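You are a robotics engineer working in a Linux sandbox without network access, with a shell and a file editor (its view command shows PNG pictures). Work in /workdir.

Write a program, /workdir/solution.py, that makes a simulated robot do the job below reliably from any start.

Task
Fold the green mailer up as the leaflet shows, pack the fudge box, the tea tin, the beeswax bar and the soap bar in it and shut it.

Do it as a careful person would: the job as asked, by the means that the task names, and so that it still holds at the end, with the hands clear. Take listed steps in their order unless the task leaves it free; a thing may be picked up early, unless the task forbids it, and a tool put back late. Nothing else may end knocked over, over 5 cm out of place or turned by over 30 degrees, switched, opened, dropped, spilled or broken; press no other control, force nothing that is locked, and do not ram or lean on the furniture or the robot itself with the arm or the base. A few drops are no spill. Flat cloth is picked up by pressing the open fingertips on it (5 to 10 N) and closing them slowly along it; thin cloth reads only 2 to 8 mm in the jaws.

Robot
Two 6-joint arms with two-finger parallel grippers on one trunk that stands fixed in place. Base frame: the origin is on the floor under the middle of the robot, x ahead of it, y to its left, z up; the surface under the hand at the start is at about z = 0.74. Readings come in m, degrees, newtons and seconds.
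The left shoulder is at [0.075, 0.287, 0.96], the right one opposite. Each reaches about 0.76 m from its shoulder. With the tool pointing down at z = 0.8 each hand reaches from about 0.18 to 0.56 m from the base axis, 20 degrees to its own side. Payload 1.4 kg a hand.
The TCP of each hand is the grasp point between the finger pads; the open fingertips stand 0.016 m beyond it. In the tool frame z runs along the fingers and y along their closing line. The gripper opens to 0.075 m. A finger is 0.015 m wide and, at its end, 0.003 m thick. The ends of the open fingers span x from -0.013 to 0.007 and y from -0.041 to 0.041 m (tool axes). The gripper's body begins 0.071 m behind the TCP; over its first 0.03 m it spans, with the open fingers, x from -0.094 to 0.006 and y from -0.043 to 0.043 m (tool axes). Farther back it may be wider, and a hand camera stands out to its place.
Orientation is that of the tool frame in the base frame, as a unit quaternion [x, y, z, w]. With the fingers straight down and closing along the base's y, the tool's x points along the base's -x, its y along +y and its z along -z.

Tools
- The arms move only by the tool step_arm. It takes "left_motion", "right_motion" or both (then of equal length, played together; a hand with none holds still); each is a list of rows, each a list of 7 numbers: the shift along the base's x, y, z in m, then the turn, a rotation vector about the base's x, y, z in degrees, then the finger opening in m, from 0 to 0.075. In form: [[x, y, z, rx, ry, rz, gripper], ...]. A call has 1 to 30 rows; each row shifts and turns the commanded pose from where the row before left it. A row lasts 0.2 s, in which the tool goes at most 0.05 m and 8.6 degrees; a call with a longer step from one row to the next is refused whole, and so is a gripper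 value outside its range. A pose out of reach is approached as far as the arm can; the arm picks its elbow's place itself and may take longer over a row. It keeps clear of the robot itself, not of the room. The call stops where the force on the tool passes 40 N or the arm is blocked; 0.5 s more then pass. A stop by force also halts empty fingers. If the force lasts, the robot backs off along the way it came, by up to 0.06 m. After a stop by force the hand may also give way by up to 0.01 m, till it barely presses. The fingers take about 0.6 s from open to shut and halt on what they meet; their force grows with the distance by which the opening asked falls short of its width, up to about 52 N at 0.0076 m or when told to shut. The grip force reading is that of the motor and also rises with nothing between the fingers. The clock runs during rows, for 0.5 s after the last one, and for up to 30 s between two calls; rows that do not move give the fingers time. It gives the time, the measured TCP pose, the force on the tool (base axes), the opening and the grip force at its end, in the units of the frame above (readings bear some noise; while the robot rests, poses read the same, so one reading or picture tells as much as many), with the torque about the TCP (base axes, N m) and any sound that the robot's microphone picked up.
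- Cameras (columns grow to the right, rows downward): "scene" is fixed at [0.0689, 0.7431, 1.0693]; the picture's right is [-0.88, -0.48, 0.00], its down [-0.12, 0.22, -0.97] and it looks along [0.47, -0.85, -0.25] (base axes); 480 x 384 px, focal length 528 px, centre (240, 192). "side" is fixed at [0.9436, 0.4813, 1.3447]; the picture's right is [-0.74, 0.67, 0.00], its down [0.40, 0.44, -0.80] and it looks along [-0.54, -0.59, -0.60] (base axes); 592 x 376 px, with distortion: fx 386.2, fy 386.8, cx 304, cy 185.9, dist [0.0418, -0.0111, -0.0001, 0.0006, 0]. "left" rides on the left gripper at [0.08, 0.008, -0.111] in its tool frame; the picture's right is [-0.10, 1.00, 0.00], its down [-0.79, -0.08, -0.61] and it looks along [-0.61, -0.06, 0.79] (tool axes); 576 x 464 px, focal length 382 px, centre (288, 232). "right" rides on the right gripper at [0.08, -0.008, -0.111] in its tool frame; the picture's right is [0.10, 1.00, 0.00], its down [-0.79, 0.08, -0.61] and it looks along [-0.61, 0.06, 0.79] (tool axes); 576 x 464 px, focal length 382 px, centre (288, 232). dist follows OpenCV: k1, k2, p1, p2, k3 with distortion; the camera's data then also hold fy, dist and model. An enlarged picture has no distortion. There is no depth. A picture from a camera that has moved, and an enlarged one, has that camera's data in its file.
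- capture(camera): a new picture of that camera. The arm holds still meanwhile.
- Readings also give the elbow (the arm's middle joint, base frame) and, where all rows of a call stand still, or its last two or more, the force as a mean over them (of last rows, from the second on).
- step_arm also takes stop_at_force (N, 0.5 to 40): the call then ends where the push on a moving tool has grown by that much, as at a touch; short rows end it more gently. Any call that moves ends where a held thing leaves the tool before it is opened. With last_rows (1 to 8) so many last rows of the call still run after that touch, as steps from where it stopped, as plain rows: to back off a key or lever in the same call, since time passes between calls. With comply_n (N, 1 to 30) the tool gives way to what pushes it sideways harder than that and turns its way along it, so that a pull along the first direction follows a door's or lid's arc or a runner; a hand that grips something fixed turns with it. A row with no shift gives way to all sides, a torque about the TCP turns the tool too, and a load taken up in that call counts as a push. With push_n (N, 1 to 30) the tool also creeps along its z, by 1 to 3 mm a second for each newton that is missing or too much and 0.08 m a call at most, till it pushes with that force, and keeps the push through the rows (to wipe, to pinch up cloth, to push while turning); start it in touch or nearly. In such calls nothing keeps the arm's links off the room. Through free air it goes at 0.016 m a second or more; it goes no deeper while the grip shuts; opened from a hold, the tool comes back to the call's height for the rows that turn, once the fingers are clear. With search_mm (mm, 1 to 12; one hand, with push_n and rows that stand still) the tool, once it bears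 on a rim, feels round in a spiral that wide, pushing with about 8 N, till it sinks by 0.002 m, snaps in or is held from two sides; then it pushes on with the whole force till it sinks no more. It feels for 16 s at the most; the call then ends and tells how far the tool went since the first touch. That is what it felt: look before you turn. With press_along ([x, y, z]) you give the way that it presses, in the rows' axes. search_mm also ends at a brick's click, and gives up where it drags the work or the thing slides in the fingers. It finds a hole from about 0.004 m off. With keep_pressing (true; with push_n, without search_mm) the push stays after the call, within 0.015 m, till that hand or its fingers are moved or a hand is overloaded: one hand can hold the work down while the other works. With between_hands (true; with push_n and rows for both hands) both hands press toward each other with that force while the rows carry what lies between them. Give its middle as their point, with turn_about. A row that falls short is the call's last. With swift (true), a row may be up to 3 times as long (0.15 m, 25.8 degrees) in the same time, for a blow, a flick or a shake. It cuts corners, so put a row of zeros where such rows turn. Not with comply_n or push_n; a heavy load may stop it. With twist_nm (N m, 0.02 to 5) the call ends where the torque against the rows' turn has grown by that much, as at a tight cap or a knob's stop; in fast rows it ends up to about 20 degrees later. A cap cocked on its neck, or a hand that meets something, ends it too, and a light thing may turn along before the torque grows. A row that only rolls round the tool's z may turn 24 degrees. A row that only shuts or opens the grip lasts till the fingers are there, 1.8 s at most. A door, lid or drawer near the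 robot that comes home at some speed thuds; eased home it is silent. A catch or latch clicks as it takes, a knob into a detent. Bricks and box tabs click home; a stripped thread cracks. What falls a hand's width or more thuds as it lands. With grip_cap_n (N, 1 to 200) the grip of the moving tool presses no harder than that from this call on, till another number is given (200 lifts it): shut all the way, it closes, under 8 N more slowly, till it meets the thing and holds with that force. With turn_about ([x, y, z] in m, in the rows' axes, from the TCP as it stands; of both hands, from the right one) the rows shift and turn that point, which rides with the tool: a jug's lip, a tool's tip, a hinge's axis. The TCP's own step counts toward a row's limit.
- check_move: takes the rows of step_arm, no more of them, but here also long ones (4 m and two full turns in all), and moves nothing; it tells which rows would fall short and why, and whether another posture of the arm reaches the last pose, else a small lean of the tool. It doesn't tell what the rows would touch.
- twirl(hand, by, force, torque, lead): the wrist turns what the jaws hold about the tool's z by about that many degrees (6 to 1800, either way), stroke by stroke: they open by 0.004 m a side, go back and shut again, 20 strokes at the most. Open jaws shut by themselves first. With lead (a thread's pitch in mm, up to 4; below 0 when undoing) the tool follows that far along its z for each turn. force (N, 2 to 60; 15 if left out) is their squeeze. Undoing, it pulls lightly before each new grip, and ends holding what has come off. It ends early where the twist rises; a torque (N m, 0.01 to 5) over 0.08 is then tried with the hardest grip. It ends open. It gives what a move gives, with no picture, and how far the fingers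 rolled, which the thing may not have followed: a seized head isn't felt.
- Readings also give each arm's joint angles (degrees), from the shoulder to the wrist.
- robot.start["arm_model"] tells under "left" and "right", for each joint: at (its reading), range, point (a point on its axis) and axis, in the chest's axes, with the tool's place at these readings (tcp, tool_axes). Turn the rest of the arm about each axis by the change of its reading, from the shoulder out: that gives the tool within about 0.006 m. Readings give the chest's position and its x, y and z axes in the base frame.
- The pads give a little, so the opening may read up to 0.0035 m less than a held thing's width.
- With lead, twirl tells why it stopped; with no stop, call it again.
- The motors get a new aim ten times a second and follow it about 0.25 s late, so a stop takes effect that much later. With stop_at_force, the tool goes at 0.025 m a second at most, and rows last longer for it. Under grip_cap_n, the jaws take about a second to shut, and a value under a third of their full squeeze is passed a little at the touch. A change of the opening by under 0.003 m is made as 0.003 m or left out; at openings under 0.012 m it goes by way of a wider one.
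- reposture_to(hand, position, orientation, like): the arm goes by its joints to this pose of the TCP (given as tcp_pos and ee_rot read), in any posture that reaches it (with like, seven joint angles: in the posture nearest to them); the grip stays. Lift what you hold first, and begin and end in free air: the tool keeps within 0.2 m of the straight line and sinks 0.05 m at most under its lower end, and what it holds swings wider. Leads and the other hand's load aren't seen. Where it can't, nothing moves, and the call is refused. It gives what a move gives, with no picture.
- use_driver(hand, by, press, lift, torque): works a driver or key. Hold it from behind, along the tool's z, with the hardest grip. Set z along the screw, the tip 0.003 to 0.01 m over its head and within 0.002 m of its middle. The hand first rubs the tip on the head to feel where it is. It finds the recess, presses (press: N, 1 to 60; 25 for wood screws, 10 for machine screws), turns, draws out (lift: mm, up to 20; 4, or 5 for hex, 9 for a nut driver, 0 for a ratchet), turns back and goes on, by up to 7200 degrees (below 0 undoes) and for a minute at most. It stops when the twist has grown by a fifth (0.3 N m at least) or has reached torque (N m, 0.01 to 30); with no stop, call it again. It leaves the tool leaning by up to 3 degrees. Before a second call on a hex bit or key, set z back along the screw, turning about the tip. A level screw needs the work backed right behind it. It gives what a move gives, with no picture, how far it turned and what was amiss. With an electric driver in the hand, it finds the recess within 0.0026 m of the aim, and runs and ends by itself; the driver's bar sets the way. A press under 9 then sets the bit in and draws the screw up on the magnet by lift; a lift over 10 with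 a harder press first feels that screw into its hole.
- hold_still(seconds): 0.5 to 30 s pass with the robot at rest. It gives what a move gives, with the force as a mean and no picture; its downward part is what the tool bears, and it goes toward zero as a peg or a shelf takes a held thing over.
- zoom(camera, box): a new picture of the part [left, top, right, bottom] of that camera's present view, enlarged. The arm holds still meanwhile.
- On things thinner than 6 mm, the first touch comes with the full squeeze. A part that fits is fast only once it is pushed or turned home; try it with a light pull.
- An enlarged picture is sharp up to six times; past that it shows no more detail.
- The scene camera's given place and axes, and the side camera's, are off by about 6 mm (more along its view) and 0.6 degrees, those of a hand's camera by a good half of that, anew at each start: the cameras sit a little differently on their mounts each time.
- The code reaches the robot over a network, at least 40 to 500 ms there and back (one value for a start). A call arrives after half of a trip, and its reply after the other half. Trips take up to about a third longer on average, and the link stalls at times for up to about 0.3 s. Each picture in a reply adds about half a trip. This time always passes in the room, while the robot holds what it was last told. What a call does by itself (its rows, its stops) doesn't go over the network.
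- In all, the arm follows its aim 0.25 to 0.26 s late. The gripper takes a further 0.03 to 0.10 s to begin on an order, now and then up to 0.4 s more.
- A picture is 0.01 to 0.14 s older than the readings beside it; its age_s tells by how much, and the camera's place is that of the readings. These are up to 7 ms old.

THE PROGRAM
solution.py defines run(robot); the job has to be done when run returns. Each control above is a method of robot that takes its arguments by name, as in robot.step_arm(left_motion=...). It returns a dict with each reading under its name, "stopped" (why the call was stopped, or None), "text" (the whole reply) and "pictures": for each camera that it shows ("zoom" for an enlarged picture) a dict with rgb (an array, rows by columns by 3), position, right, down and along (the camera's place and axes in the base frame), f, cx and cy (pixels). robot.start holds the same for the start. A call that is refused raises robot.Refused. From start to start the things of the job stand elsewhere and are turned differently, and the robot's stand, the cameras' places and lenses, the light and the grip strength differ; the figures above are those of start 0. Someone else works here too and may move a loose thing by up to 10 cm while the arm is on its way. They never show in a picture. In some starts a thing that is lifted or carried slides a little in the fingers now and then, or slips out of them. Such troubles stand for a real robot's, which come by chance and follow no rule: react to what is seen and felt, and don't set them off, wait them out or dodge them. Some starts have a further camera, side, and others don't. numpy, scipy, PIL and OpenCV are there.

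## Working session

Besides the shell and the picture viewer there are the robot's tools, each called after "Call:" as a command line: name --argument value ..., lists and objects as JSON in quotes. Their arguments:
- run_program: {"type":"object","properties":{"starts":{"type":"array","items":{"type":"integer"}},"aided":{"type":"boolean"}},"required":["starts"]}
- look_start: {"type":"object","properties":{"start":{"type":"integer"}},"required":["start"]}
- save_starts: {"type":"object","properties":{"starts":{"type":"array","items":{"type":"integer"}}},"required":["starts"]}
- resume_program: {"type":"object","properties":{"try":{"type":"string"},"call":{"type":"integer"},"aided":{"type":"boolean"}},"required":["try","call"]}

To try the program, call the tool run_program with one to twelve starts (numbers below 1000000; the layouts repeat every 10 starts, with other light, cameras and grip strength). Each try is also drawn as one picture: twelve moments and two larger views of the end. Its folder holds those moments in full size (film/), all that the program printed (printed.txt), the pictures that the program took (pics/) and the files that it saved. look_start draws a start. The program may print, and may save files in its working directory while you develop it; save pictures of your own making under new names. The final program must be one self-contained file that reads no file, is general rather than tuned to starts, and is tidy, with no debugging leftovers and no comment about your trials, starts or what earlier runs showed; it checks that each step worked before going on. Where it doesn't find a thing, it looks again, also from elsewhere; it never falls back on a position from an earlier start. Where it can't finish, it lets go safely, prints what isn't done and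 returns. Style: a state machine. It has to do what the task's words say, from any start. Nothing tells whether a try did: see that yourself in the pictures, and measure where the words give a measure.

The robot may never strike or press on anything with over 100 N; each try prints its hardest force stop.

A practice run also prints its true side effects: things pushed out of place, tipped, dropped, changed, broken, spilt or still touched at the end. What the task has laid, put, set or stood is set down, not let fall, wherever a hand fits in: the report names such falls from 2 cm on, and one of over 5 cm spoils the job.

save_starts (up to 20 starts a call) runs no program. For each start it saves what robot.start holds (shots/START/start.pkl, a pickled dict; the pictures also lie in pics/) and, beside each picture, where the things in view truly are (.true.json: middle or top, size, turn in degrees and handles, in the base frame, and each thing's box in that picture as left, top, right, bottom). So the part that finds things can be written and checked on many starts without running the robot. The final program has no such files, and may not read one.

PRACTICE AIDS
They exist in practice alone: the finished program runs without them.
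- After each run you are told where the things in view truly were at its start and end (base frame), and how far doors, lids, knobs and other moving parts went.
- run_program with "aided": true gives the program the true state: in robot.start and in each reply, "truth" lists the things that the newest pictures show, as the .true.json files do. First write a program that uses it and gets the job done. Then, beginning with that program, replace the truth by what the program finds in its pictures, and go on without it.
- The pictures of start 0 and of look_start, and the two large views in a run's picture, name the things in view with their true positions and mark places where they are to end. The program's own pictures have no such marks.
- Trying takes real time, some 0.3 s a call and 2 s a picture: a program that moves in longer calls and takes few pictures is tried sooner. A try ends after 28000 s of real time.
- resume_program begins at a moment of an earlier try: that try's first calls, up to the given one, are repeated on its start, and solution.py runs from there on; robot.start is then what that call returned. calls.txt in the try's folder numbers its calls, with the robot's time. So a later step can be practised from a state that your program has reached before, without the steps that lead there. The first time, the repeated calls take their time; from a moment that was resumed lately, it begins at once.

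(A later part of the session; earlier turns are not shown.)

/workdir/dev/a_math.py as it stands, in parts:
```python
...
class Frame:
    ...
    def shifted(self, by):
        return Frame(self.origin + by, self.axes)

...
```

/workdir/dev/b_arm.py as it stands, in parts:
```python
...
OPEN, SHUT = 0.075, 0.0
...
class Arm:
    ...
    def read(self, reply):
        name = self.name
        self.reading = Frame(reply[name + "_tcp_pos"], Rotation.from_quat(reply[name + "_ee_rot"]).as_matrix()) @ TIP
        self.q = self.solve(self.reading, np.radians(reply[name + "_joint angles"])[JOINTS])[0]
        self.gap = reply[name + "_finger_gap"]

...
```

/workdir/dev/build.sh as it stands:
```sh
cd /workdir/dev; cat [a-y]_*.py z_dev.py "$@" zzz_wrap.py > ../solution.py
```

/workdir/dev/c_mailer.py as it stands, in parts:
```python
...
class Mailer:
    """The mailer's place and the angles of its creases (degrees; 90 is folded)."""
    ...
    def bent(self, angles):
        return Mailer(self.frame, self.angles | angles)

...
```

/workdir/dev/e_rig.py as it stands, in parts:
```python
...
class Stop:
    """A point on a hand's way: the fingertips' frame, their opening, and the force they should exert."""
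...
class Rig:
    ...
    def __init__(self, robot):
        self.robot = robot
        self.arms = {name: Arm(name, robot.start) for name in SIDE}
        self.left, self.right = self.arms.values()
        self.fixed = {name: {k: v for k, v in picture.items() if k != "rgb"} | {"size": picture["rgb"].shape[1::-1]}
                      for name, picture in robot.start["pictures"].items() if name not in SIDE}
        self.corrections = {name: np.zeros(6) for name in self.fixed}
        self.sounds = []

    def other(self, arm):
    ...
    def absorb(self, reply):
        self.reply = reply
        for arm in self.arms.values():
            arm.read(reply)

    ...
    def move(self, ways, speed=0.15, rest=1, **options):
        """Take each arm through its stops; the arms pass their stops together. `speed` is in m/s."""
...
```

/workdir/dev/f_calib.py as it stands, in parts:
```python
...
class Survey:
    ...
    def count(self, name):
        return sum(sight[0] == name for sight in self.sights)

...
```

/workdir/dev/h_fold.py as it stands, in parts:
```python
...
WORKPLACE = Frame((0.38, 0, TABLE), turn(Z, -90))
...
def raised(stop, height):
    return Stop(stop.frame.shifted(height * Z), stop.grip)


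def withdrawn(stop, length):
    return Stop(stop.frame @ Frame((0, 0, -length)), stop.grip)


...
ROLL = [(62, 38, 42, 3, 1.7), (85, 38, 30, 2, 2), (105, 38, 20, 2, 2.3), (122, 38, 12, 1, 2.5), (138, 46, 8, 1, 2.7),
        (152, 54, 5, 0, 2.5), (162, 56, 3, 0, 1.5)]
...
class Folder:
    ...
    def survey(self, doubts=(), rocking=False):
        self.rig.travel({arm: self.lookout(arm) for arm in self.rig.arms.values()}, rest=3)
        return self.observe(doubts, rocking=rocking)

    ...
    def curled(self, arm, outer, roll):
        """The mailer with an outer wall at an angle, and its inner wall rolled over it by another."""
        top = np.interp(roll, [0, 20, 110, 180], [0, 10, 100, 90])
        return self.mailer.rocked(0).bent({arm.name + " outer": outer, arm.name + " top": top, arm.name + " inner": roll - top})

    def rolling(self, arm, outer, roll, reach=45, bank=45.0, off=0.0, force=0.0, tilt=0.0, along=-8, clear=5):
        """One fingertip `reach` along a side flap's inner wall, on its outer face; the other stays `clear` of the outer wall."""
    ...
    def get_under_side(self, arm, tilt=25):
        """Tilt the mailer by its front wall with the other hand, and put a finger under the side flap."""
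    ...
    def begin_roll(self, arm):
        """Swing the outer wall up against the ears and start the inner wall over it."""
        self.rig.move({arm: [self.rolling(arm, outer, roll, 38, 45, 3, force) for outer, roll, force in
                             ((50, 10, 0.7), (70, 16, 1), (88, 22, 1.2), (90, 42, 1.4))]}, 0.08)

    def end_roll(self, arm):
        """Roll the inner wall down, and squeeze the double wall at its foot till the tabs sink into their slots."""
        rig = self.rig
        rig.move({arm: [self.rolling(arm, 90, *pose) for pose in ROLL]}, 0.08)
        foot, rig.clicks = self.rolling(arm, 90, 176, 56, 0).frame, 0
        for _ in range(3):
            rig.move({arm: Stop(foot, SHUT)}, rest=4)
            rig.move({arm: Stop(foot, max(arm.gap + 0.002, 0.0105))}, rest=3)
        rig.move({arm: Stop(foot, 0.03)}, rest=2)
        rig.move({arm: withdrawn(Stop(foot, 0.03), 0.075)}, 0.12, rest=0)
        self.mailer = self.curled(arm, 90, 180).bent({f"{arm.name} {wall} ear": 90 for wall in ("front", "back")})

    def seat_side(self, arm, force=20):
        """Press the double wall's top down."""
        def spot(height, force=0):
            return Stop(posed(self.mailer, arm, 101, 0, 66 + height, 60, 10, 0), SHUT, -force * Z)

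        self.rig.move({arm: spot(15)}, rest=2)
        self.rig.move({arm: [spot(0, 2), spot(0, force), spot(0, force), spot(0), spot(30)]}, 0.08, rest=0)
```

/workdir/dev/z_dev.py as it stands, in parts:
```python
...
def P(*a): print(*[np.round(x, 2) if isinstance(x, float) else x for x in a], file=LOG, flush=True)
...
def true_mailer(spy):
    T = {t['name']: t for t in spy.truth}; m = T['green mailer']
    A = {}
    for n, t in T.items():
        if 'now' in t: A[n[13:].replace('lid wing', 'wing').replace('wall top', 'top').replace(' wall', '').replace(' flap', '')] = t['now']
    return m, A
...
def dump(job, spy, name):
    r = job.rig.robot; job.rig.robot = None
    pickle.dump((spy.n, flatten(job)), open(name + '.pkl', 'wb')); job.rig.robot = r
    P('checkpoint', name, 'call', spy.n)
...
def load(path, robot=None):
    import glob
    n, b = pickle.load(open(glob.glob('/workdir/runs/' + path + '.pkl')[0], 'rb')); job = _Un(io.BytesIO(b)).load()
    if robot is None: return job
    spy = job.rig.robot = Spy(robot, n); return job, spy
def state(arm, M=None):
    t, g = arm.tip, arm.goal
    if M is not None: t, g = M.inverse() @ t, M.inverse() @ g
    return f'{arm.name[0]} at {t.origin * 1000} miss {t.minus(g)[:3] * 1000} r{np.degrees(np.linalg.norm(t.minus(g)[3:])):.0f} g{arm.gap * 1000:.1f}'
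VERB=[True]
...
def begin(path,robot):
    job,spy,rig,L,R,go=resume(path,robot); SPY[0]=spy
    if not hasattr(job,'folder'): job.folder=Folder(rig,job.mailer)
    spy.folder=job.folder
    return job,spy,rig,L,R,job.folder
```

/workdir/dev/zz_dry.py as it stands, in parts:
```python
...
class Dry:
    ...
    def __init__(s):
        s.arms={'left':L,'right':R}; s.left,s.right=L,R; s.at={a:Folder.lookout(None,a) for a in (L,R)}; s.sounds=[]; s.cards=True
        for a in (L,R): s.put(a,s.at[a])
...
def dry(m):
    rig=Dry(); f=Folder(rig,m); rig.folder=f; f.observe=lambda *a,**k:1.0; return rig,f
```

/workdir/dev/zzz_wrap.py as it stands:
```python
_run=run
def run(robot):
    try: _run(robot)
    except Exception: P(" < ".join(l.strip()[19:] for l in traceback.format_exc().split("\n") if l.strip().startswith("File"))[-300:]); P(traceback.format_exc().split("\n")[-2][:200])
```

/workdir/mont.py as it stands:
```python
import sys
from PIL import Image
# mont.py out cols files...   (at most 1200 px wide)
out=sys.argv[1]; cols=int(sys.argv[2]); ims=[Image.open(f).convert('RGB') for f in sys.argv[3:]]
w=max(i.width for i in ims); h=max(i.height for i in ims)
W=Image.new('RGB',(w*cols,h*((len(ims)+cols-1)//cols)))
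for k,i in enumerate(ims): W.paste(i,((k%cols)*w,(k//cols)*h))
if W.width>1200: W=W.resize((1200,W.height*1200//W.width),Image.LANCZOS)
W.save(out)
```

Call:
resume_program --try "068_start0" --call 258 --aided true

```text
start 0: the program ran to its end; ended at 564 s after 16 calls; force stops 0; side effects: gift mailer left back ear is still touched; gift mailer flap is still touched; picture: runs/070_start0/film.png
truly, at the start (base frame, m): green mailer middle [0.453, 0.0, 0.741], turned -147.0 degrees; fudge box middle [0.4, 0.282, 0.749], turned -10.0 degrees; green mailer inside top [0.455, -0.003, 0.743], turned -147.0 degrees; tea tin middle [0.587, 0.245, 0.749], turned 179.0 degrees; beeswax bar middle [0.386, -0.454, 0.748], turned -100.0 degrees; soap bar middle [0.293, -0.324, 0.749], turned 179.0 degrees; green mailer right back ear middle [0.393, -0.154, 0.741], turned to 0.0 degrees (shut 90.0, open 0.0); green mailer right lid wing middle [0.459, -0.23, 0.741], turned to 0.0 degrees (shut 90.0, open 0.0); green mailer right inner wall middle [0.278, -0.114, 0.741], turned to 0.0 degrees (shut 90.0, open 0.0); green mailer right wall top middle [0.306, -0.095, 0.741], turned to 0.0 degrees (shut 90.0, open 0.0); green mailer right front ear middle [0.287, 0.007, 0.741], turned to -0.0 degrees (shut 90.0, open 0.0); green mailer right outer wall middle [0.335, -0.076, 0.741], turned to 0.0 degrees (shut 90.0, open 0.0); green mailer front wall middle [0.399, 0.082, 0.741], turned to 0.0 degrees (shut 90.0, open 0.0); green mailer back wall middle [0.506, -0.082, 0.741], turned to -0.0 degrees (shut 90.0, open 0.0); green mailer lid middle [0.559, -0.162, 0.741], turned to 0.0 degrees (shut 90.0, open 0.0); green mailer tuck flap middle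 [0.61, -0.24, 0.741], turned to -0.0 degrees (shut 90.0, open 0.0)
truly, at the end (base frame, m): green mailer middle [0.396, -0.004, 0.742], turned -88.0 degrees; fudge box middle [0.4, 0.282, 0.749], turned -10.0 degrees; green mailer inside top [0.4, -0.004, 0.743], turned -88.0 degrees; tea tin middle [0.587, 0.245, 0.749], turned 179.0 degrees; beeswax bar middle [0.386, -0.454, 0.748], turned -100.0 degrees; soap bar middle [0.289, -0.339, 0.749], turned 159.0 degrees; green mailer right wall top middle [0.4, -0.11, 0.806], turned to 69.5 degrees (shut 90.0, open 0.0); green mailer left back ear middle [0.429, 0.103, 0.774], turned to 87.4 degrees (shut 90.0, open 0.0); green mailer right inner wall middle [0.4, -0.105, 0.776], turned to 108.8 degrees (shut 90.0, open 0.0); green mailer left front ear middle [0.352, 0.103, 0.774], turned to 81.4 degrees (shut 90.0, open 0.0); green mailer right outer wall middle [0.4, -0.113, 0.774], turned to 89.8 degrees (shut 90.0, open 0.0); green mailer left outer wall middle [0.39, 0.135, 0.742], turned to 0.1 degrees (shut 90.0, open 0.0); green mailer right front ear middle [0.361, -0.111, 0.774], turned to 89.6 degrees (shut 90.0, open 0.0); green mailer left wall top middle [0.389, 0.17, 0.742], turned to 0.0 degrees (shut 90.0, open 0.0); green mailer right lid wing middle [0.475, -0.122, 0.871], turned to -1.0 degrees (shut 90.0, open 0.0); green mailer left lid wing middle [0.465, 0.119, 0.872], turned to 0.1 degrees (shut 90.0, open 0.0)
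truly, parts that move: green mailer right back ear turns from 90 (shut) to 0 (open) degrees: 0 at the start, 0 to 90 on the way, 89.6 at the end; green mailer right lid wing turns from 90 (shut) to 0 (open) degrees: 0 at the start, -1 to 0 on the way, -1 at the end; green mailer right inner wall turns from 90 (shut) to 0 (open) degrees: 0 at the start, 0 to 110 on the way, 108.8 at the end; green mailer right wall top turns from 90 (shut) to 0 (open) degrees: 0 at the start, 0 to 97.9 on the way, 69.5 at the end; green mailer right front ear turns from 90 (shut) to 0 (open) degrees: -0 at the start, -0 to 90 on the way, 89.6 at the end; green mailer right outer wall turns from 90 (shut) to 0 (open) degrees: 0 at the start, 0 to 90.4 on the way, 89.8 at the end; green mailer front wall turns from 90 (shut) to 0 (open) degrees: 0 at the start, 0 to 88.5 on the way, 88.5 at the end; green mailer back wall turns from 90 (shut) to 0 (open) degrees: -0 at the start, -0 to 91 on the way, 91 at the end
```

```bash
/workdir/log | cut -c1-320
```

```text
/workdir/runs/070_start0
271 keys r at [103.9 -36.2  78.8] miss [-1.8  2.3  1.6] r0 g29.6 outer=90 top=69 inner=109 ['stopped', 'text', 'time_s', 'chest position', 'chest axes', 'truth', 'pictures']
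272 over r at [97.9  2.7 82.4] miss [-3.1  2.6  1.4] r1 g0.0 outer=90 top=69 inner=109 
   [273] the right forearm leant on something, up to 5 N
273 2 r at [92.5 10.9 76.1] miss [-8.5 10.9 10.1] r3 g0.0 outer=90 top=69 inner=109 
[-0.4 -0.6 -5.3]
   [274] the right forearm leant on something, up to 10 N | stops so far: 1 | stopped in row 5 (right hand): the arm was blocked; the commanded pose is now the measured one
 line 1524, in run <  line 1518, in run <  line 1483, in _logged <  line 700, in move <  line 720, in play <  line 676, in send
<run_path>.Trouble: the arm stopped short: stopped in row 5 (right hand): the arm was blocked; the commanded pose is now the measured one
```

```bash
cd /workdir; ls runs/070*/film; python3 mont.py /tmp/m.png 2 runs/070*/film/11*.png runs/069*/film/11*.png; cat /tmp/c2.py
```

```text
00_524s.png
01_524s.png
02_524s.png
03_551s.png
04_551s.png
05_551s.png
06_551s.png
07_551s.png
08_551s.png
09_564s.png
10_564s.png
11_564s.png
exec(open('/workdir/dev/zz_dry.py').read())
rig,f=dry(Mailer(WORKPLACE,{'front':79,'back':61,'left front ear':82,'right front ear':90,'left back ear':80,'right back ear':90}))
f.get_under_side(R); f.raise_side(R); f.survey(); f.hold_back_wall(L); rig.travel({R:raised(f.rolling(R,30,0,85,off=15),.03)}); rig.move({R:f.rolling(R,30,0,45,off=12)}); f.roll_side(R)
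```

View /workdir/runs/070_start0/film.png

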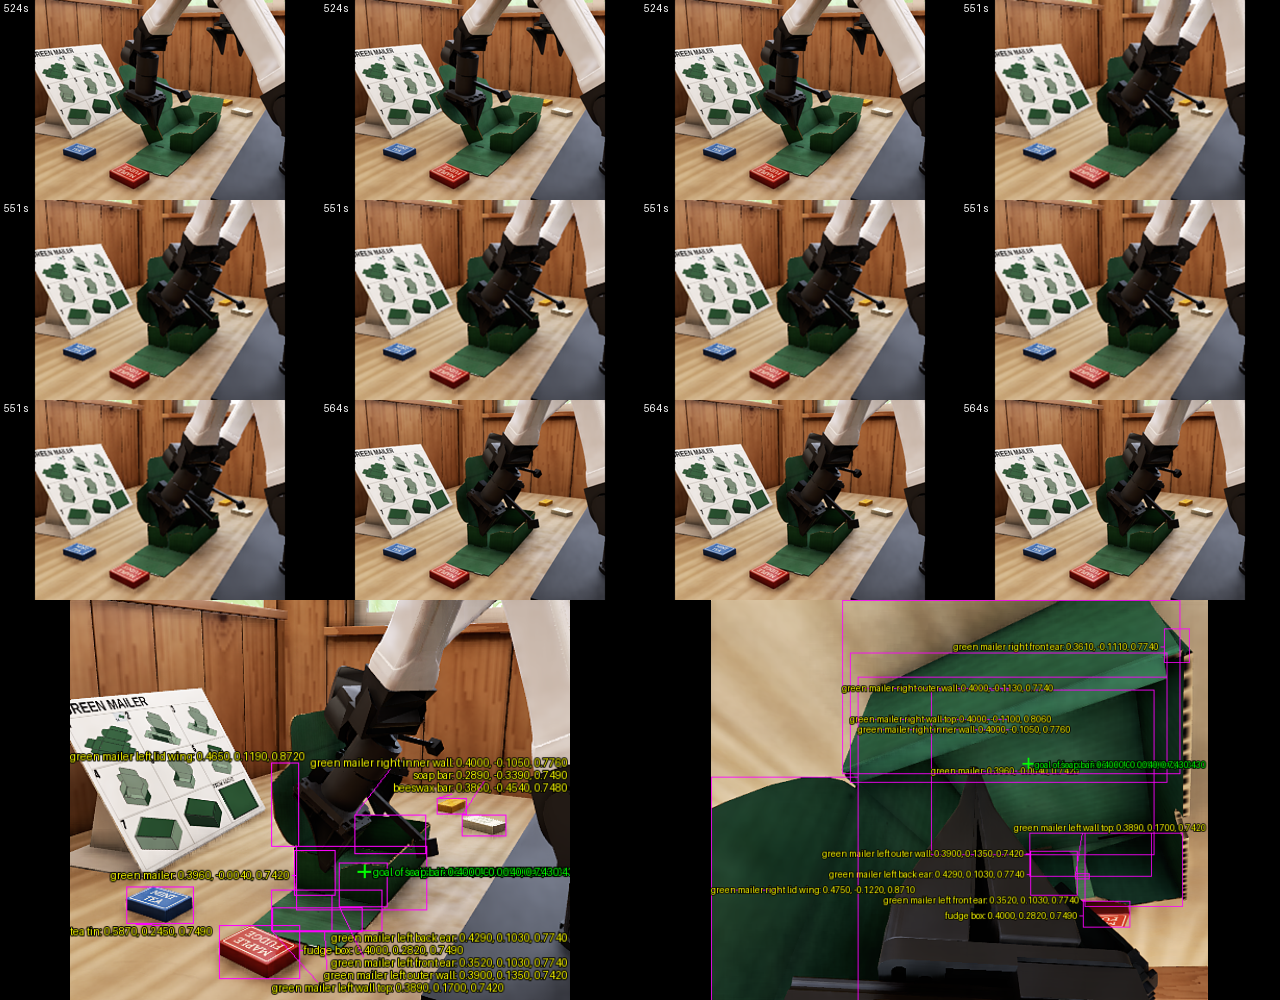

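```bash
cd /workdir/dev; cat > e6.py <<'E'
def run(robot):
    job,spy,rig,L,R,f=begin('069*/r',robot); VERB[0]=False
    w=lambda *p,**k:f.rolling(R,*p,**k)
    def S(t):
        A=true_mailer(spy)[1]; P(spy.n,t,state(R,f.mailer.frame),'F',spy.last['right_gripper_force'],*[f"{k}={A.get('right '+k,-1):.0f}" for k in ('outer','top','inner')],'tilt',true_mailer(spy)[0]['tilt'],spy.last['right_ft_force'])
    rig.move({R:[w(90,*p) for p in ROLL[4:]]},.08); S('rolled')
    g=w(90,176,56,0,0,0).frame
    rig.move({R:Stop(g,SHUT)},rest=4); S('shut')
    rig.move({R:Stop(g,SHUT)},rest=3,grip_cap_n=10); S('cap')
    rig.move({R:Stop(g.shifted(-.002*Z),SHUT,-15*Z)},rest=2); S('down')
    rig.move({R:Stop(g.shifted(-.002*Z),SHUT,-24*Z)},rest=2); S('down')
    P([k for k in spy.last if 'left' not in k and 'right' not in k])
    rig.move({R:Stop(g,SHUT)},rest=2); S('up')
    rig.move({R:Stop(g,.03)},rest=3,grip_cap_n=200); S('open')
E
sh build.sh e6.py
```

```text
(no output)
```

Call:
resume_program --try "069_start0" --call 263 --aided true

```text
start 0: the program ran to its end; ended at 554 s after 7 calls; force stops 0; side effects: gift mailer left back ear is still touched; picture: runs/071_start0/film.png
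truly, at the start (base frame, m): green mailer middle [0.453, 0.0, 0.741], turned -147.0 degrees; fudge box middle [0.4, 0.282, 0.749], turned -10.0 degrees; green mailer inside top [0.455, -0.003, 0.743], turned -147.0 degrees; tea tin middle [0.587, 0.245, 0.749], turned 179.0 degrees; beeswax bar middle [0.386, -0.454, 0.748], turned -100.0 degrees; soap bar middle [0.293, -0.324, 0.749], turned 179.0 degrees; green mailer right back ear middle [0.393, -0.154, 0.741], turned to 0.0 degrees (shut 90.0, open 0.0); green mailer right lid wing middle [0.459, -0.23, 0.741], turned to 0.0 degrees (shut 90.0, open 0.0); green mailer right inner wall middle [0.278, -0.114, 0.741], turned to 0.0 degrees (shut 90.0, open 0.0); green mailer right wall top middle [0.306, -0.095, 0.741], turned to 0.0 degrees (shut 90.0, open 0.0); green mailer right front ear middle [0.287, 0.007, 0.741], turned to -0.0 degrees (shut 90.0, open 0.0); green mailer right outer wall middle [0.335, -0.076, 0.741], turned to 0.0 degrees (shut 90.0, open 0.0); green mailer front wall middle [0.399, 0.082, 0.741], turned to 0.0 degrees (shut 90.0, open 0.0); green mailer back wall middle [0.506, -0.082, 0.741], turned to -0.0 degrees (shut 90.0, open 0.0); green mailer lid middle [0.559, -0.162, 0.741], turned to 0.0 degrees (shut 90.0, open 0.0); green mailer tuck flap middle [0.61, -0.24, 0.741], turned to -0.0 degrees (shut 90.0, open 0.0)
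truly, at the end (base frame, m): green mailer middle [0.387, 0.0, 0.742], turned -91.0 degrees; fudge box middle [0.4, 0.282, 0.749], turned -10.0 degrees; green mailer inside top [0.391, 0.0, 0.743], turned -91.0 degrees; tea tin middle [0.587, 0.245, 0.749], turned 179.0 degrees; beeswax bar middle [0.386, -0.454, 0.748], turned -100.0 degrees; soap bar middle [0.289, -0.339, 0.749], turned 159.0 degrees; green mailer right outer wall middle [0.384, -0.109, 0.773], turned to 89.6 degrees (shut 90.0, open 0.0); green mailer right inner wall middle [0.384, -0.101, 0.775], turned to 99.2 degrees (shut 90.0, open 0.0); green mailer left back ear middle [0.427, 0.103, 0.773], turned to 91.1 degrees (shut 90.0, open 0.0); green mailer right front ear middle [0.346, -0.104, 0.773], turned to 89.6 degrees (shut 90.0, open 0.0); green mailer right wall top middle [0.384, -0.105, 0.805], turned to 80.1 degrees (shut 90.0, open 0.0); green mailer left front ear middle [0.351, 0.11, 0.773], turned to 81.4 degrees (shut 90.0, open 0.0); green mailer left outer wall middle [0.39, 0.14, 0.742], turned to 0.2 degrees (shut 90.0, open 0.0); green mailer left wall top middle [0.391, 0.175, 0.742], turned to 0.0 degrees (shut 90.0, open 0.0); green mailer left lid wing middle [0.462, 0.119, 0.871], turned to 0.1 degrees (shut 90.0, open 0.0); green mailer left inner wall middle [0.392, 0.209, 0.742], turned to 0.0 degrees (shut 90.0, open 0.0)
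truly, parts that move: green mailer right back ear turns from 90 (shut) to 0 (open) degrees: 0 at the start, 0 to 90 on the way, 89.6 at the end; green mailer right lid wing turns from 90 (shut) to 0 (open) degrees: 0 at the start, -0.8 to 0 on the way, -0.8 at the end; green mailer right inner wall turns from 90 (shut) to 0 (open) degrees: 0 at the start, 0 to 109.2 on the way, 99.2 at the end; green mailer right wall top turns from 90 (shut) to 0 (open) degrees: 0 at the start, 0 to 98.2 on the way, 80.1 at the end; green mailer right front ear turns from 90 (shut) to 0 (open) degrees: -0 at the start, -0 to 90 on the way, 89.6 at the end; green mailer right outer wall turns from 90 (shut) to 0 (open) degrees: 0 at the start, 0 to 90.4 on the way, 89.6 at the end; green mailer front wall turns from 90 (shut) to 0 (open) degrees: 0 at the start, 0 to 88.5 on the way, 88.5 at the end; green mailer back wall turns from 90 (shut) to 0 (open) degrees: -0 at the start, -0 to 91 on the way, 91 at the end
```

```bash
/workdir/log | cut -c1-320
```

```text
/workdir/runs/071_start0
264 rolled r at [94.1 -6.5 12.9] miss [-4.9  1.5  2.2] r1 g31.5 F 1.1 outer=89 top=98 inner=62 tilt 0 [-3.1, -2.0, 1.4]
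265 shut r at [102.6  -7.2  12.4] miss [-3.   0.8  3.6] r1 g8.4 F 52.1 outer=90 top=71 inner=109 tilt 0 [-2.4, -3.9, 3.6]
266 cap r at [103.   -6.9  12.4] miss [-2.7  1.1  3.6] r0 g9.0 F 13.4 outer=90 top=71 inner=109 tilt 0 [-3.8, -3.1, 1.5]
   [267] heard: click, click
267 down r at [100.9  -4.5   9.5] miss [-4.7  3.3  2.6] r1 g9.2 F 10.0 outer=90 top=80 inner=100 tilt 0 [0.0, -0.9, 16.3]
268 down r at [102.6  -4.7   7.8] miss [-3.   3.3  1. ] r0 g9.2 F 9.9 outer=90 top=80 inner=100 tilt 0 [0.2, 0.6, 24.4]
['stopped', 'text', 'time_s', 'chest position', 'chest axes', 'truth', 'pictures']
269 up r at [103.   -7.8   7.7] miss [-2.6  0.2 -1.1] r0 g9.2 F 10.5 outer=90 top=80 inner=100 tilt 0 [0.9, -0.8, -3.3]
270 open r at [101.7  -4.1  11.8] miss [-3.9  3.9  3. ] r1 g30.2 F 0.2 outer=90 top=80 inner=99 tilt 0 [1.2, 0.4, -1.1]
```

```bash
cd /workdir/dev; python3 - <<'E'
s=open('h_fold.py').read()
i=s.index('    def end_roll(self, arm):')
s=s[:i]+'''    def end_roll(self, arm):
        """Roll the inner wall down, squeeze the double wall at its foot, and stroke the tabs into their slots."""
        rig = self.rig
        rig.move({arm: [self.rolling(arm, 90, *pose) for pose in ROLL]}, 0.08)
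        foot, clicks = self.rolling(arm, 90, 176, 56, 0).frame, rig.clicks
        for _ in range(3):
            rig.move({arm: Stop(foot, SHUT)}, rest=4, grip_cap_n=200)
            rig.move({arm: Stop(foot, SHUT)}, rest=2, grip_cap_n=10)
            rig.move({arm: [Stop(foot.shifted(-0.002 * Z), SHUT, -18 * Z)] * 3 + [Stop(foot, SHUT)]})
            if rig.clicks >= clicks + 2:
                break
        rig.move({arm: Stop(foot, 0.03)}, rest=2, grip_cap_n=200)
        rig.move({arm: withdrawn(Stop(foot, 0.03), 0.075)}, 0.12, rest=0)
        self.mailer = self.curled(arm, 90, 180).bent({f"{arm.name} {wall} ear": 90 for wall in ("front", "back")})
        return rig.clicks >= clicks + 2

    def release(self, arm):
        """Unload a pinch, open it and draw the hand out."""
        spot = arm.goal
        self.rig.move({arm: Stop(spot, SHUT)}, rest=2)
        self.rig.move({arm: Stop(spot, 0.03)}, rest=3)
        self.rig.move({arm: raised(withdrawn(Stop(spot, 0.03), 0.045), 0.025)}, 0.15, rest=0)
'''
open('h_fold.py','w').write(s)
s=open('e_rig.py').read()
s=s.replace("        self.sounds = []\n","        self.clicks = 0\n").replace('''        self.reply = reply
''','''        self.clicks += sum(line.count("click") for line in reply["text"].splitlines() if line.startswith("heard"))
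''')
open('e_rig.py','w').write(s)
s=open('z_dev.py').read()
s=s.replace("    spy.folder=job.folder\n","    spy.folder=job.folder; rig.clicks=0\n")
open('z_dev.py','w').write(s)
s=open('zz_dry.py').read()
s=s.replace("s.sounds=[]","s.clicks=0")
open('zz_dry.py','w').write(s)
E
cat lib.py; cat > /tmp/c2.py <<'E'
exec(open('/workdir/dev/zz_dry.py').read())
rig,f=dry(Mailer(WORKPLACE,{'front':88,'back':87,'left front ear':82,'right front ear':90,'left back ear':88,'right back ear':90,'right outer':90,'right top':90,'right inner':90}))
f.get_under_side(L); rig.move({L:f.rolling(L,32,5,40,45,6)}); f.begin_roll(L); f.end_roll(L); f.release(R)
E
sh ../dry
cat > e6.py <<'E'
def run(robot):
    job,spy,rig,L,R,f=begin('069*/r',robot); VERB[0]=False
    ROLL0=ROLL[:]; del ROLL[:4]; P(f.end_roll(R)); ROLL[:]=ROLL0
    VERB[0]=True
    f.release(L); f.mailer=f.mailer.bent({'back':86}); f.survey(('back','lid')); dump(job,spy,'one')
    f.get_under_side(L); rig.move({L:f.rolling(L,32,5,40,45,6)}); f.begin_roll(L); P(f.end_roll(L)); f.release(R)
    f.survey(('back','lid')); dump(job,spy,'two')
E
sh build.sh e6.py
```

```text
import glob,pickle,json
for f in sorted(glob.glob('/workdir/dev/[a-w]_*.py')): exec(open(f).read())
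np.set_printoptions(precision=1,suppress=True,linewidth=200)
get_under_side:304 r [0]-1:front/finger
get_under_side:305 r [0]-1:front/finger [1]-1:front/finger
get_under_side:306 l [1]1:left inner/finger
get_under_side:307 r [0]-1:front/finger [1]-1:front/finger [2]-1:front/finger
get_under_side:307 l [0]3:left inner/finger [1]1:left inner/finger [2]1:left inner/finger
<module>:3 l [0]-1:left inner/finger
begin_roll:344 l [0]1:left inner/finger [1]5:left inner/finger [2]9:left inner/finger
end_roll:350 l [0]9:left front ear/finger [1]6:left front ear/finger,9:left outer/finger,10:left inner/finger [2]4:left front ear/finger,8:left outer/finger,9:left inner/finger [3]3:left front ear/finger,7:left inner/finger,7:left outer/finger [4]2:left front 
end_roll:353 l ,0:left back ear/finger
end_roll:354 l ,0:left back ear/finger
end_roll:355 l body 10@0 ,0:left back ear/finger ,0:left back ear/finger ,0:left back ear/finger ,0:left back ear/finger
end_roll:353 l ,0:left back ear/finger
end_roll:354 l ,0:left back ear/finger
end_roll:355 l body 10@0 ,0:left back ear/finger ,0:left back ear/finger ,0:left back ear/finger ,0:left back ear/finger
end_roll:353 l ,0:left back ear/finger
end_roll:354 l ,0:left back ear/finger
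end_roll:355 l body 10@0 ,0:left back ear/finger ,0:left back ear/finger ,0:left back ear/finger ,0:left back ear/finger
end_roll:358 l [0]5:left front ear/finger
release:366 r [0]-1:front/finger
```

Call:
resume_program --try "069_start0" --call 263 --aided true

```text
start 0: the program ran to its end; ended at 622 s after 40 calls; force stops 0; side effects: none; picture: runs/072_start0/film.png
truly, at the start (base frame, m): green mailer middle [0.453, 0.0, 0.741], turned -147.0 degrees; fudge box middle [0.4, 0.282, 0.749], turned -10.0 degrees; green mailer inside top [0.455, -0.003, 0.743], turned -147.0 degrees; tea tin middle [0.587, 0.245, 0.749], turned 179.0 degrees; beeswax bar middle [0.386, -0.454, 0.748], turned -100.0 degrees; soap bar middle [0.293, -0.324, 0.749], turned 179.0 degrees; green mailer right back ear middle [0.393, -0.154, 0.741], turned to 0.0 degrees (shut 90.0, open 0.0); green mailer right lid wing middle [0.459, -0.23, 0.741], turned to 0.0 degrees (shut 90.0, open 0.0); green mailer right inner wall middle [0.278, -0.114, 0.741], turned to 0.0 degrees (shut 90.0, open 0.0); green mailer right wall top middle [0.306, -0.095, 0.741], turned to 0.0 degrees (shut 90.0, open 0.0); green mailer right front ear middle [0.287, 0.007, 0.741], turned to -0.0 degrees (shut 90.0, open 0.0); green mailer right outer wall middle [0.335, -0.076, 0.741], turned to 0.0 degrees (shut 90.0, open 0.0); green mailer front wall middle [0.399, 0.082, 0.741], turned to 0.0 degrees (shut 90.0, open 0.0); green mailer back wall middle [0.506, -0.082, 0.741], turned to -0.0 degrees (shut 90.0, open 0.0); green mailer lid middle [0.559, -0.162, 0.741], turned to 0.0 degrees (shut 90.0, open 0.0); green mailer tuck flap middle [0.61, -0.24, 0.741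], turned to -0.0 degrees (shut 90.0, open 0.0)
truly, at the end (base frame, m): green mailer middle [0.394, -0.003, 0.741], turned -93.0 degrees; fudge box middle [0.393, 0.259, 0.749], turned 8.0 degrees; green mailer inside top [0.398, -0.003, 0.743], turned -93.0 degrees; tea tin middle [0.587, 0.245, 0.749], turned 179.0 degrees; beeswax bar middle [0.386, -0.454, 0.748], turned -100.0 degrees; soap bar middle [0.289, -0.339, 0.749], turned 159.0 degrees; green mailer right lid wing middle [0.46, -0.127, 0.871], turned to -0.8 degrees (shut 90.0, open 0.0); green mailer left lid wing middle [0.471, 0.114, 0.871], turned to 0.1 degrees (shut 90.0, open 0.0); green mailer left inner wall middle [0.404, 0.201, 0.766], turned to -1.2 degrees (shut 90.0, open 0.0); green mailer right wall top middle [0.389, -0.108, 0.805], turned to 80.6 degrees (shut 90.0, open 0.0); green mailer left wall top middle [0.403, 0.171, 0.749], turned to 25.4 degrees (shut 90.0, open 0.0); green mailer left front ear middle [0.363, 0.108, 0.771], turned to 81.7 degrees (shut 90.0, open 0.0); green mailer right outer wall middle [0.389, -0.111, 0.773], turned to 89.6 degrees (shut 90.0, open 0.0); green mailer right inner wall middle [0.39, -0.104, 0.775], turned to 98.7 degrees (shut 90.0, open 0.0); green mailer left outer wall middle [0.401, 0.137, 0.744], turned to 5.0 degrees (shut 90.0, open 0.0); green mailer right back ear middle [0.427, -0.11, 0.773], turned to 89.6 degrees (shut 90.0, open 0.0)
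truly, parts that move: green mailer right back ear turns from 90 (shut) to 0 (open) degrees: 0 at the start, 0 to 89.6 on the way, 89.6 at the end; green mailer right lid wing turns from 90 (shut) to 0 (open) degrees: 0 at the start, -0.8 to 0 on the way, -0.8 at the end; green mailer right inner wall turns from 90 (shut) to 0 (open) degrees: 0 at the start, 0 to 109.3 on the way, 98.7 at the end; green mailer right wall top turns from 90 (shut) to 0 (open) degrees: 0 at the start, 0 to 98.2 on the way, 80.6 at the end; green mailer right front ear turns from 90 (shut) to 0 (open) degrees: -0 at the start, -0 to 89.7 on the way, 89.6 at the end; green mailer right outer wall turns from 90 (shut) to 0 (open) degrees: 0 at the start, 0 to 89.9 on the way, 89.6 at the end; green mailer front wall turns from 90 (shut) to 0 (open) degrees: 0 at the start, 0 to 91.2 on the way, 91.1 at the end; green mailer back wall turns from 90 (shut) to 0 (open) degrees: -0 at the start, -0 to 87.9 on the way, 87.9 at the end
```

```bash
/workdir/log | sed 's/ miss \[[^]]*\]//g; s/\(back\|front\) ear/\1E/g' | cut -c1-250
```

```text
/workdir/runs/072_start0
   [267] heard: click, click
True
[270] l at [-108.2   23.1   42.7] r1 g2.1 [387, -1, 742] -91.0  LbackE=91 Rtop=80 LfrontE=81 RfrontE=90 Rinner=99 Router=90 RbackE=90
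[271] l at [-106.9   24.4   43.5] r0 g30.0 [388, -1, 741] -92.0  LbackE=80 Rtop=80 LfrontE=81 RfrontE=90 Rinner=99 Router=90 RbackE=90
[272] l at [-103.1   -4.7  104.6] r0 g30.0 [388, -1, 741] -92.0  Rtop=80 RfrontE=90 Rinner=99 Router=90 LfrontE=81 RbackE=90 LbackE=80 front=88
[273] travel lr [388, -1, 741] -92.0  Rtop=80 LfrontE=81 RfrontE=90 Router=90 Rinner=99
see [389.8   6.1 740.1] -91.7 tilt 0.1 sh 0.51 front=91 back=87 LfrontE=83(81) LbackE=81 RfrontE=90(90) RbackE=90 Router=89(90) Rtop=91(80) Rinner=91(99) 0.8s
checkpoint one call 275
[276] travel rl [388, -1, 741] -92.0  Rtop=80 RfrontE=90 Rinner=99 Router=90 front=88 RbackE=90
[277] r at [ 68.9 -65.8  76.5] r0 g39.9 ; l at [-272.4  -21.3   30.1] r1 g0.0 [388, -1, 741] -92.0  RfrontE=90 Rtop=80 Rinner=99 Router=90 front=88 RbackE=90
[279] r at [ 52.7 -66.5  41.1] r0 g39.9 [388, -1, 741] -92.0  RfrontE=90 front=88 Rinner=99 Rtop=80 Router=90 RbackE=90 back=88
[280] r at [ 53.3 -67.1  38.1] r0 g2.3 [391, -2, 742] -92.0  RfrontE=90 front=91 Rinner=99 Rtop=80 Router=90 RbackE=90 back=88
[281] r at [ 56.4 -39.   92.1] r0 g2.3 [397, -4, 771] -92.0 24 RfrontE=90 front=90 Rinner=99 Rtop=80 Router=90 RbackE=90 back=88
[282] l at [-224.8  -24.7   22. ] r2 g0.0 [397, -4, 770] -92.0 25 RfrontE=90 front=90 Rinner=99 Rtop=80 Router=90 RbackE=90 LfrontE=81
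[283] r at [ 54.  -62.8  39. ] r1 g2.3 P [  0.3  -0.5 -10.7] ; l at [-222.8  -17.7   27.3] r1 g0.0 [394, -5, 741] -93.0  Linner=8 RfrontE=90 front=91 Ltop=8 Rinner=99 Rtop=80 Router=90 Louter=10 RbackE=90 LfrontE=82
[284] l at [-208.7  -12.2   53.2] r2 g0.0 [395, -5, 741] -93.0  Linner=14 RfrontE=90 front=91 Ltop=18 Rinner=99 Rtop=80 Router=90 Louter=14 RbackE=90 LfrontE=82
[285] l at [-97.9 -14.   83.6] r2 g44.9 P [ 1.   1.2 -1. ] [395, -6, 741] -93.0  RfrontE=90 front=91 LfrontE=82 Rinner=99 Rtop=80 Router=90 LbackE=80 Louter=5 Ltop=26
[286] l at [-109.5  -14.6    7.8] r3 g31.9 P [ 0.1  0.9 -1.4] [395, -6, 741] -93.0  LfrontE=82 RfrontE=90 front=91 Ltop=26 LbackE=80 Rinner=99 Rtop=80 Router=90
[287] l at [-102.9  -12.4    7.1] r1 g2.1 [395, -4, 741] -93.0  LfrontE=89 Louter=5 RfrontE=90 front=91 LbackE=80 Ltop=25 Rinner=99 Rtop=80 Router=90
[288] l at [-103.4  -12.1    7.1] r1 g2.7 [395, -4, 741] -93.0  LfrontE=89 Louter=5 RfrontE=90 front=91 LbackE=80 Ltop=25 Rinner=99 Rtop=80 Router=90
[289] l at [-103.2  -11.9    7.1] r1 g2.7 [395, -4, 741] -93.0  LfrontE=89 Louter=5 RfrontE=90 front=91 LbackE=80 Ltop=25 Rinner=99 Rtop=80 Router=90
[290] l at [-103.4  -11.7    7.2] r1 g2.1 [395, -4, 742] -93.0  LfrontE=89 Louter=5 RfrontE=90 front=91 LbackE=80 Ltop=25 Rinner=99 Rtop=80 Router=90
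[291] l at [-103.   -11.9    7.2] r1 g2.5 [395, -4, 742] -93.0  LfrontE=90 Louter=5 RfrontE=90 front=91 LbackE=80 Ltop=25 Rinner=99 Rtop=80 Router=90
[292] l at [-102.6  -12.2    7.2] r1 g2.5 [395, -4, 741] -93.0  LfrontE=90 Louter=5 RfrontE=90 front=91 LbackE=80 Ltop=25 Rinner=99 Rtop=80 Router=90
[293] l at [-100.6  -13.6    7.5] r1 g2.1 [395, -4, 742] -93.0  LfrontE=89 Louter=5 RfrontE=90 front=91 LbackE=80 Ltop=25 Rinner=99 Rtop=80 Router=90
[294] l at [-101.9  -12.7    7.6] r1 g2.5 [395, -4, 742] -93.0  LfrontE=90 Louter=5 RfrontE=90 front=91 LbackE=80 Ltop=25 Rinner=99 Rtop=80 Router=90
[295] l at [-102.1  -12.7    7.3] r1 g2.5 [395, -4, 741] -93.0  LfrontE=90 Louter=5 RfrontE=90 front=91 LbackE=80 Ltop=25 Rinner=99 Rtop=80 Router=90
[296] l at [-99.2  -9.9  11. ] r1 g29.6 [395, -4, 742] -93.0  LfrontE=82 Louter=5 RfrontE=90 front=91 LbackE=80 Ltop=25 Rinner=99 Rtop=80 Router=90
[297] l at [-103.   -37.8   81.4] r1 g29.6 [395, -4, 742] -93.0  RfrontE=90 front=91 LfrontE=82 Rinner=99 Rtop=80 Router=90 LbackE=80 Louter=5 RbackE=90 Ltop=25
False
[298] r at [ 54.1 -64.2  37.9] r1 g2.3 [394, -3, 742] -93.0  RfrontE=90 front=91 LfrontE=82 Rinner=99 Rtop=80 Router=90 LbackE=80 Louter=5 RbackE=90 Ltop=25
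[299] r at [ 52.4 -63.4  40.6] r1 g30.2 [394, -3, 741] -93.0  RfrontE=90 front=91 LfrontE=82 Rinner=99 Rtop=81 Router=90 LbackE=80 Louter=5 RbackE=90 Ltop=25
[300] r at [ 71.9 -62.6 107.4] r1 g30.2 [394, -3, 741] -93.0  LfrontE=82 Rtop=81 RfrontE=90 LbackE=80 Louter=5 Rinner=99 Router=90 front=91 Ltop=25
[301] travel lr [394, -3, 741] -93.0  Rtop=81 Ltop=25 LfrontE=82 RfrontE=90 Router=90 Rinner=99 Louter=5
see [397.6   3.4 739.9] -93.1 tilt 0.2 sh 0.34 front=90 back=88 LfrontE=82(82) LbackE=81 Louter=69(5) Ltop=91(25) Linner=90(-1) RfrontE=91(90) RbackE=90 Router=90(90) Rtop=91(81) Rinner=91(99) 0.8s
checkpoint two call 303
```

```bash
cd /workdir; for r in 064 065; do sed 's/ miss \[[^]]*\]//g; s/\(back\|front\) ear/\1E/g' runs/$r*/log.txt | cut -c1-230 | head -14; echo; done
```

```text
[237] travel lr [381, -7, 741] -91.0  LfrontE=82 front=79 LbackE=80 RfrontE=82
[238] l at [-72.2 -79.9  74.4] r1 g39.7 ; r at [268.9 -23.2  33.3] r0 g0.0 [381, -7, 741] -91.0  LfrontE=82 front=79 LbackE=80 RfrontE=82
[241] l at [-56.2 -72.2  37.7] r1 g39.7 [381, -7, 741] -91.0  LfrontE=82 front=79 LbackE=80 back=61 RfrontE=82
[242] l at [-55.9 -71.9  37.7] r1 g2.3 [385, -7, 742] -92.0  LfrontE=82 front=79 LbackE=80 back=61 RfrontE=82
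[243] l at [-54.4 -37.4  91.1] r1 g2.3 [391, -8, 770] -92.0 25 LfrontE=82 front=89 LbackE=80 back=61
[244] r at [227.5 -27.5  14.3] r1 g0.0 [391, -8, 770] -92.0 25 LfrontE=82 front=89 LbackE=80 RfrontE=82 back=61
[245] l at [-56.5 -62.   39.1] r1 g2.5 P [  0.2  -0.3 -11.7] ; r at [225.  -15.4  26.8] r1 g0.0 [387, -4, 741] -90.0  Rinner=7 LfrontE=82 front=91 Rtop=8 Router=10 RfrontE=82 LbackE=80 RbackE=77
checkpoint l call 245
[246] r at [202.9 -11.   64.2] r0 g0.0 P [-1.6  0.3  0.2] [388, -3, 741] -90.0  Rinner=14 LfrontE=82 front=90 Rtop=20 Router=19 RfrontE=83 LbackE=80 RbackE=77
[247] r at [177.1  -8.   91.5] r1 g12.0 P [-1.1 -0.3  0. ] [388, -3, 742] -90.0  Rinner=7 LfrontE=82 front=91 Rtop=15 Router=45 RfrontE=88 RbackE=77 LbackE=80
[248] r at [147.9  -8.7 102.4] r1 g29.8 P [-1.6  0.5 -1.3] [388, -3, 742] -90.0  Rinner=7 Rtop=15 LfrontE=82 front=91 Router=66 RfrontE=89 RbackE=77 LbackE=80
[249] r at [117.6  -8.1  98. ] r1 g49.8 P [ 0.7 -0.5  0.6] [388, -3, 742] -90.0  Rinner=7 Rtop=14 LfrontE=82 front=91 Router=86 RfrontE=89 RbackE=87 LbackE=80
[250] r at [100.9  -8.9  85.1] r1 g65.1 P [-0.4 -0.6 -0.9] [388, -3, 741] -90.0  Rtop=23 Rinner=15 LfrontE=82 Router=90 RfrontE=90 front=91 RbackE=94 LbackE=80
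[251] r at [91.3 -8.3 71.8] r0 g71.2 P [-1.8  0.4 -3.1] [388, -2, 741] -90.0  Rtop=14 Rinner=51 RfrontE=90 Router=90 LfrontE=82 front=91 RbackE=94 LbackE=80

[246] r at [106.   -7.9 121.4] r1 g0.0 P [-2.9  0.9 -2.2] [388, -3, 742] -90.0  Rinner=7 LfrontE=82 front=91 Rtop=15 Router=81 RfrontE=89 RbackE=85 LbackE=80
[247] r at [217.4  -8.2  49.6] r0 g0.0 [388, -3, 742] -90.0  LfrontE=82 front=91 Rtop=7 Router=38 RfrontE=87 LbackE=80 RbackE=77
[248] l at [-58.2 -65.7  38.8] r1 g2.3 [386, -3, 742] -91.0  LfrontE=82 front=89 Rtop=7 Router=38 RfrontE=85 LbackE=80 RbackE=77
[249] l at [-55.4 -64.4  40.5] r0 g30.4 [386, -3, 741] -91.0  front=89 LfrontE=82 Rtop=7 Router=37 RfrontE=84 LbackE=80 RbackE=77
[250] l at [-71.4 -65.4 107.7] r0 g30.4 ; r at [250.3  -5.6  65.9] r1 g0.0 [386, -3, 741] -91.0  LfrontE=82 Rtop=7 front=89 Router=37 LbackE=80 RfrontE=84 RbackE=77
[251] travel lr [386, -3, 741] -91.0  Rtop=7 LfrontE=82 RfrontE=84 Router=37 RbackE=77
see [388.7   2.9 740.2] -90.8 tilt 0.1 sh 0.50 front=91 back=63 LfrontE=82(82) LbackE=80 RfrontE=85(84) RbackE=79(77) Router=37(37) Rtop=5(7) Rinner=4(1) Rwing=-3(0) 0.5s
checkpoint u call 253
[254] travel l [386, -3, 741] -91.0  LbackE=80 LfrontE=82 back=62 front=89
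[255] l at [-118.9   37.    95.1] r0 g40.3 [386, -3, 741] -91.0  LbackE=80 LfrontE=82 back=62 front=89
[256] l at [-114.9   41.8   55.9] r0 g40.3 [386, -3, 741] -91.0  LbackE=80 LfrontE=82 back=62 front=89
[257] l at [-113.5   42.1   56. ] r0 g2.1 [387, -3, 742] -90.0  LbackE=79 LfrontE=82 back=62 front=89
[258] l at [-104.1   19.9   41.5] r0 g2.1 P [  0.3   1.8 -16.4] [388, -3, 742] -90.0  LbackE=89 LfrontE=82 back=91 front=89
checkpoint h call 258
```

```bash
cd /workdir; python3 - <<'E'
import json,glob
for s in range(10):
    seen={}
    for f in glob.glob(f'shots/{s}/pics/*.true.json'):
        d=json.load(open(f)); L=d if isinstance(d,list) else d.get('things',d)
        for t in L:
            if 'now' not in t: seen[t['name']]=t
    if s==0:
        for t in seen.values(): print(t)
    print(s,*[f"{n.split()[0] if 'mailer' not in n else n[6:]}:{[round(c*1000) for c in t.get('centre',t.get('top',[]))[:2]]} {t.get('yaw')} {[round(c*1000) for c in t['size']]}" for n,t in sorted(seen.items())])
E
```

```text
{'name': 'green mailer', 'centre': [0.453, 0.0, 0.741], 'size': [0.216, 0.133, 0.003], 'yaw': -147.0, 'tilt': 0, 'foot_top_z': [0.74, 0.743], 'box': [123, 135, 334, 303]}
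{'name': 'fudge box', 'centre': [0.4, 0.282, 0.749], 'size': [0.078, 0.052, 0.018], 'yaw': -10.0, 'tilt': 0, 'foot_top_z': [0.74, 0.758], 'box': [449, 125, 530, 200]}
{'name': 'green mailer inside', 'top': [0.455, -0.003, 0.743], 'size': [0.172, 0.106], 'yaw': -147.0}
{'name': 'tea tin', 'centre': [0.587, 0.245, 0.749], 'size': [0.074, 0.05, 0.018], 'yaw': 179.0, 'tilt': 0, 'foot_top_z': [0.74, 0.758]}
{'name': 'beeswax bar', 'centre': [0.386, -0.454, 0.748], 'size': [0.07, 0.036, 0.017], 'yaw': -100.0, 'tilt': 0, 'foot_top_z': [0.74, 0.757]}
{'name': 'soap bar', 'centre': [0.293, -0.324, 0.749], 'size': [0.072, 0.046, 0.018], 'yaw': 179.0, 'tilt': 0, 'foot_top_z': [0.74, 0.758]}
0 beeswax:[386, -454] -100.0 [70, 36, 17] fudge:[400, 282] -10.0 [78, 52, 18] mailer:[453, 0] -147.0 [216, 133, 3] mailer inside:[455, -3] -147.0 [172, 106] soap:[293, -324] 179.0 [72, 46, 18] tea:[587, 245] 179.0 [74, 50, 18]
1 beeswax:[415, -176] -4.0 [70, 36, 17] fudge:[324, 438] 4.0 [78, 52, 18] mailer:[408, 135] -72.0 [216, 133, 3] mailer inside:[412, 136] -72.0 [172, 106] soap:[662, -46] 76.0 [72, 46, 18] tea:[622, 458] -130.0 [74, 50, 18]
2 beeswax:[424, -227] 122.0 [70, 36, 17] fudge:[329, 464] -102.0 [78, 52, 18] mailer:[363, 98] -114.0 [216, 133, 3] mailer inside:[367, 96] -114.0 [172, 106] soap:[520, -262] 48.0 [72, 46, 18] tea:[615, 343] 96.0 [74, 50, 18]
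3 beeswax:[484, -254] 49.0 [70, 36, 17] fudge:[351, 486] 34.0 [78, 52, 18] mailer:[398, 118] -80.0 [216, 133, 3] mailer inside:[401, 118] -80.0 [172, 106] soap:[577, -142] 143.0 [72, 46, 18] tea:[515, 473] 60.0 [74, 50, 18]
4 beeswax:[400, -333] -3.0 [70, 36, 17] fudge:[356, 246] -53.0 [78, 52, 18] mailer:[433, -10] -111.0 [216, 133, 3] mailer inside:[436, -11] -111.0 [172, 106] soap:[680, -422] 9.0 [72, 46, 18] tea:[486, 392] 112.0 [74, 50, 18]
5 beeswax:[314, -265] 77.0 [70, 36, 17] fudge:[512, 292] -139.0 [78, 52, 18] mailer:[413, 2] -103.0 [216, 133, 3] mailer inside:[417, 1] -103.0 [172, 106] soap:[372, -357] 9.0 [72, 46, 18] tea:[496, 466] -34.0 [74, 50, 18]
6 beeswax:[448, -435] 170.0 [70, 36, 17] fudge:[485, 286] 89.0 [78, 52, 18] mailer:[464, -91] -24.0 [216, 133, 3] mailer inside:[466, -87] -24.0 [172, 106] soap:[571, -410] 138.0 [72, 46, 18] tea:[335, 156] 124.0 [74, 50, 18]
7 beeswax:[401, -364] -67.0 [70, 36, 17] fudge:[370, 423] -87.0 [78, 52, 18] mailer:[447, 59] -151.0 [216, 133, 3] mailer inside:[449, 55] -151.0 [172, 106] soap:[297, -304] -134.0 [72, 46, 18] tea:[438, 310] 106.0 [74, 50, 18]
8 beeswax:[502, -201] -163.0 [70, 36, 17] fudge:[298, 369] 55.0 [78, 52, 18] mailer:[404, 123] -105.0 [216, 133, 3] mailer inside:[407, 122] -105.0 [172, 106] soap:[307, -232] 124.0 [72, 46, 18] tea:[566, 425] 149.0 [74, 50, 18]
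9 beeswax:[429, -282] -104.0 [70, 36, 17] fudge:[338, 342] -99.0 [78, 52, 18] mailer:[428, 58] 146.0 [216, 133, 3] mailer inside:[426, 54] 146.0 [172, 106] soap:[540, -233] 55.0 [72, 46, 18] tea:[544, 437] 77.0 [74, 50, 18]
```

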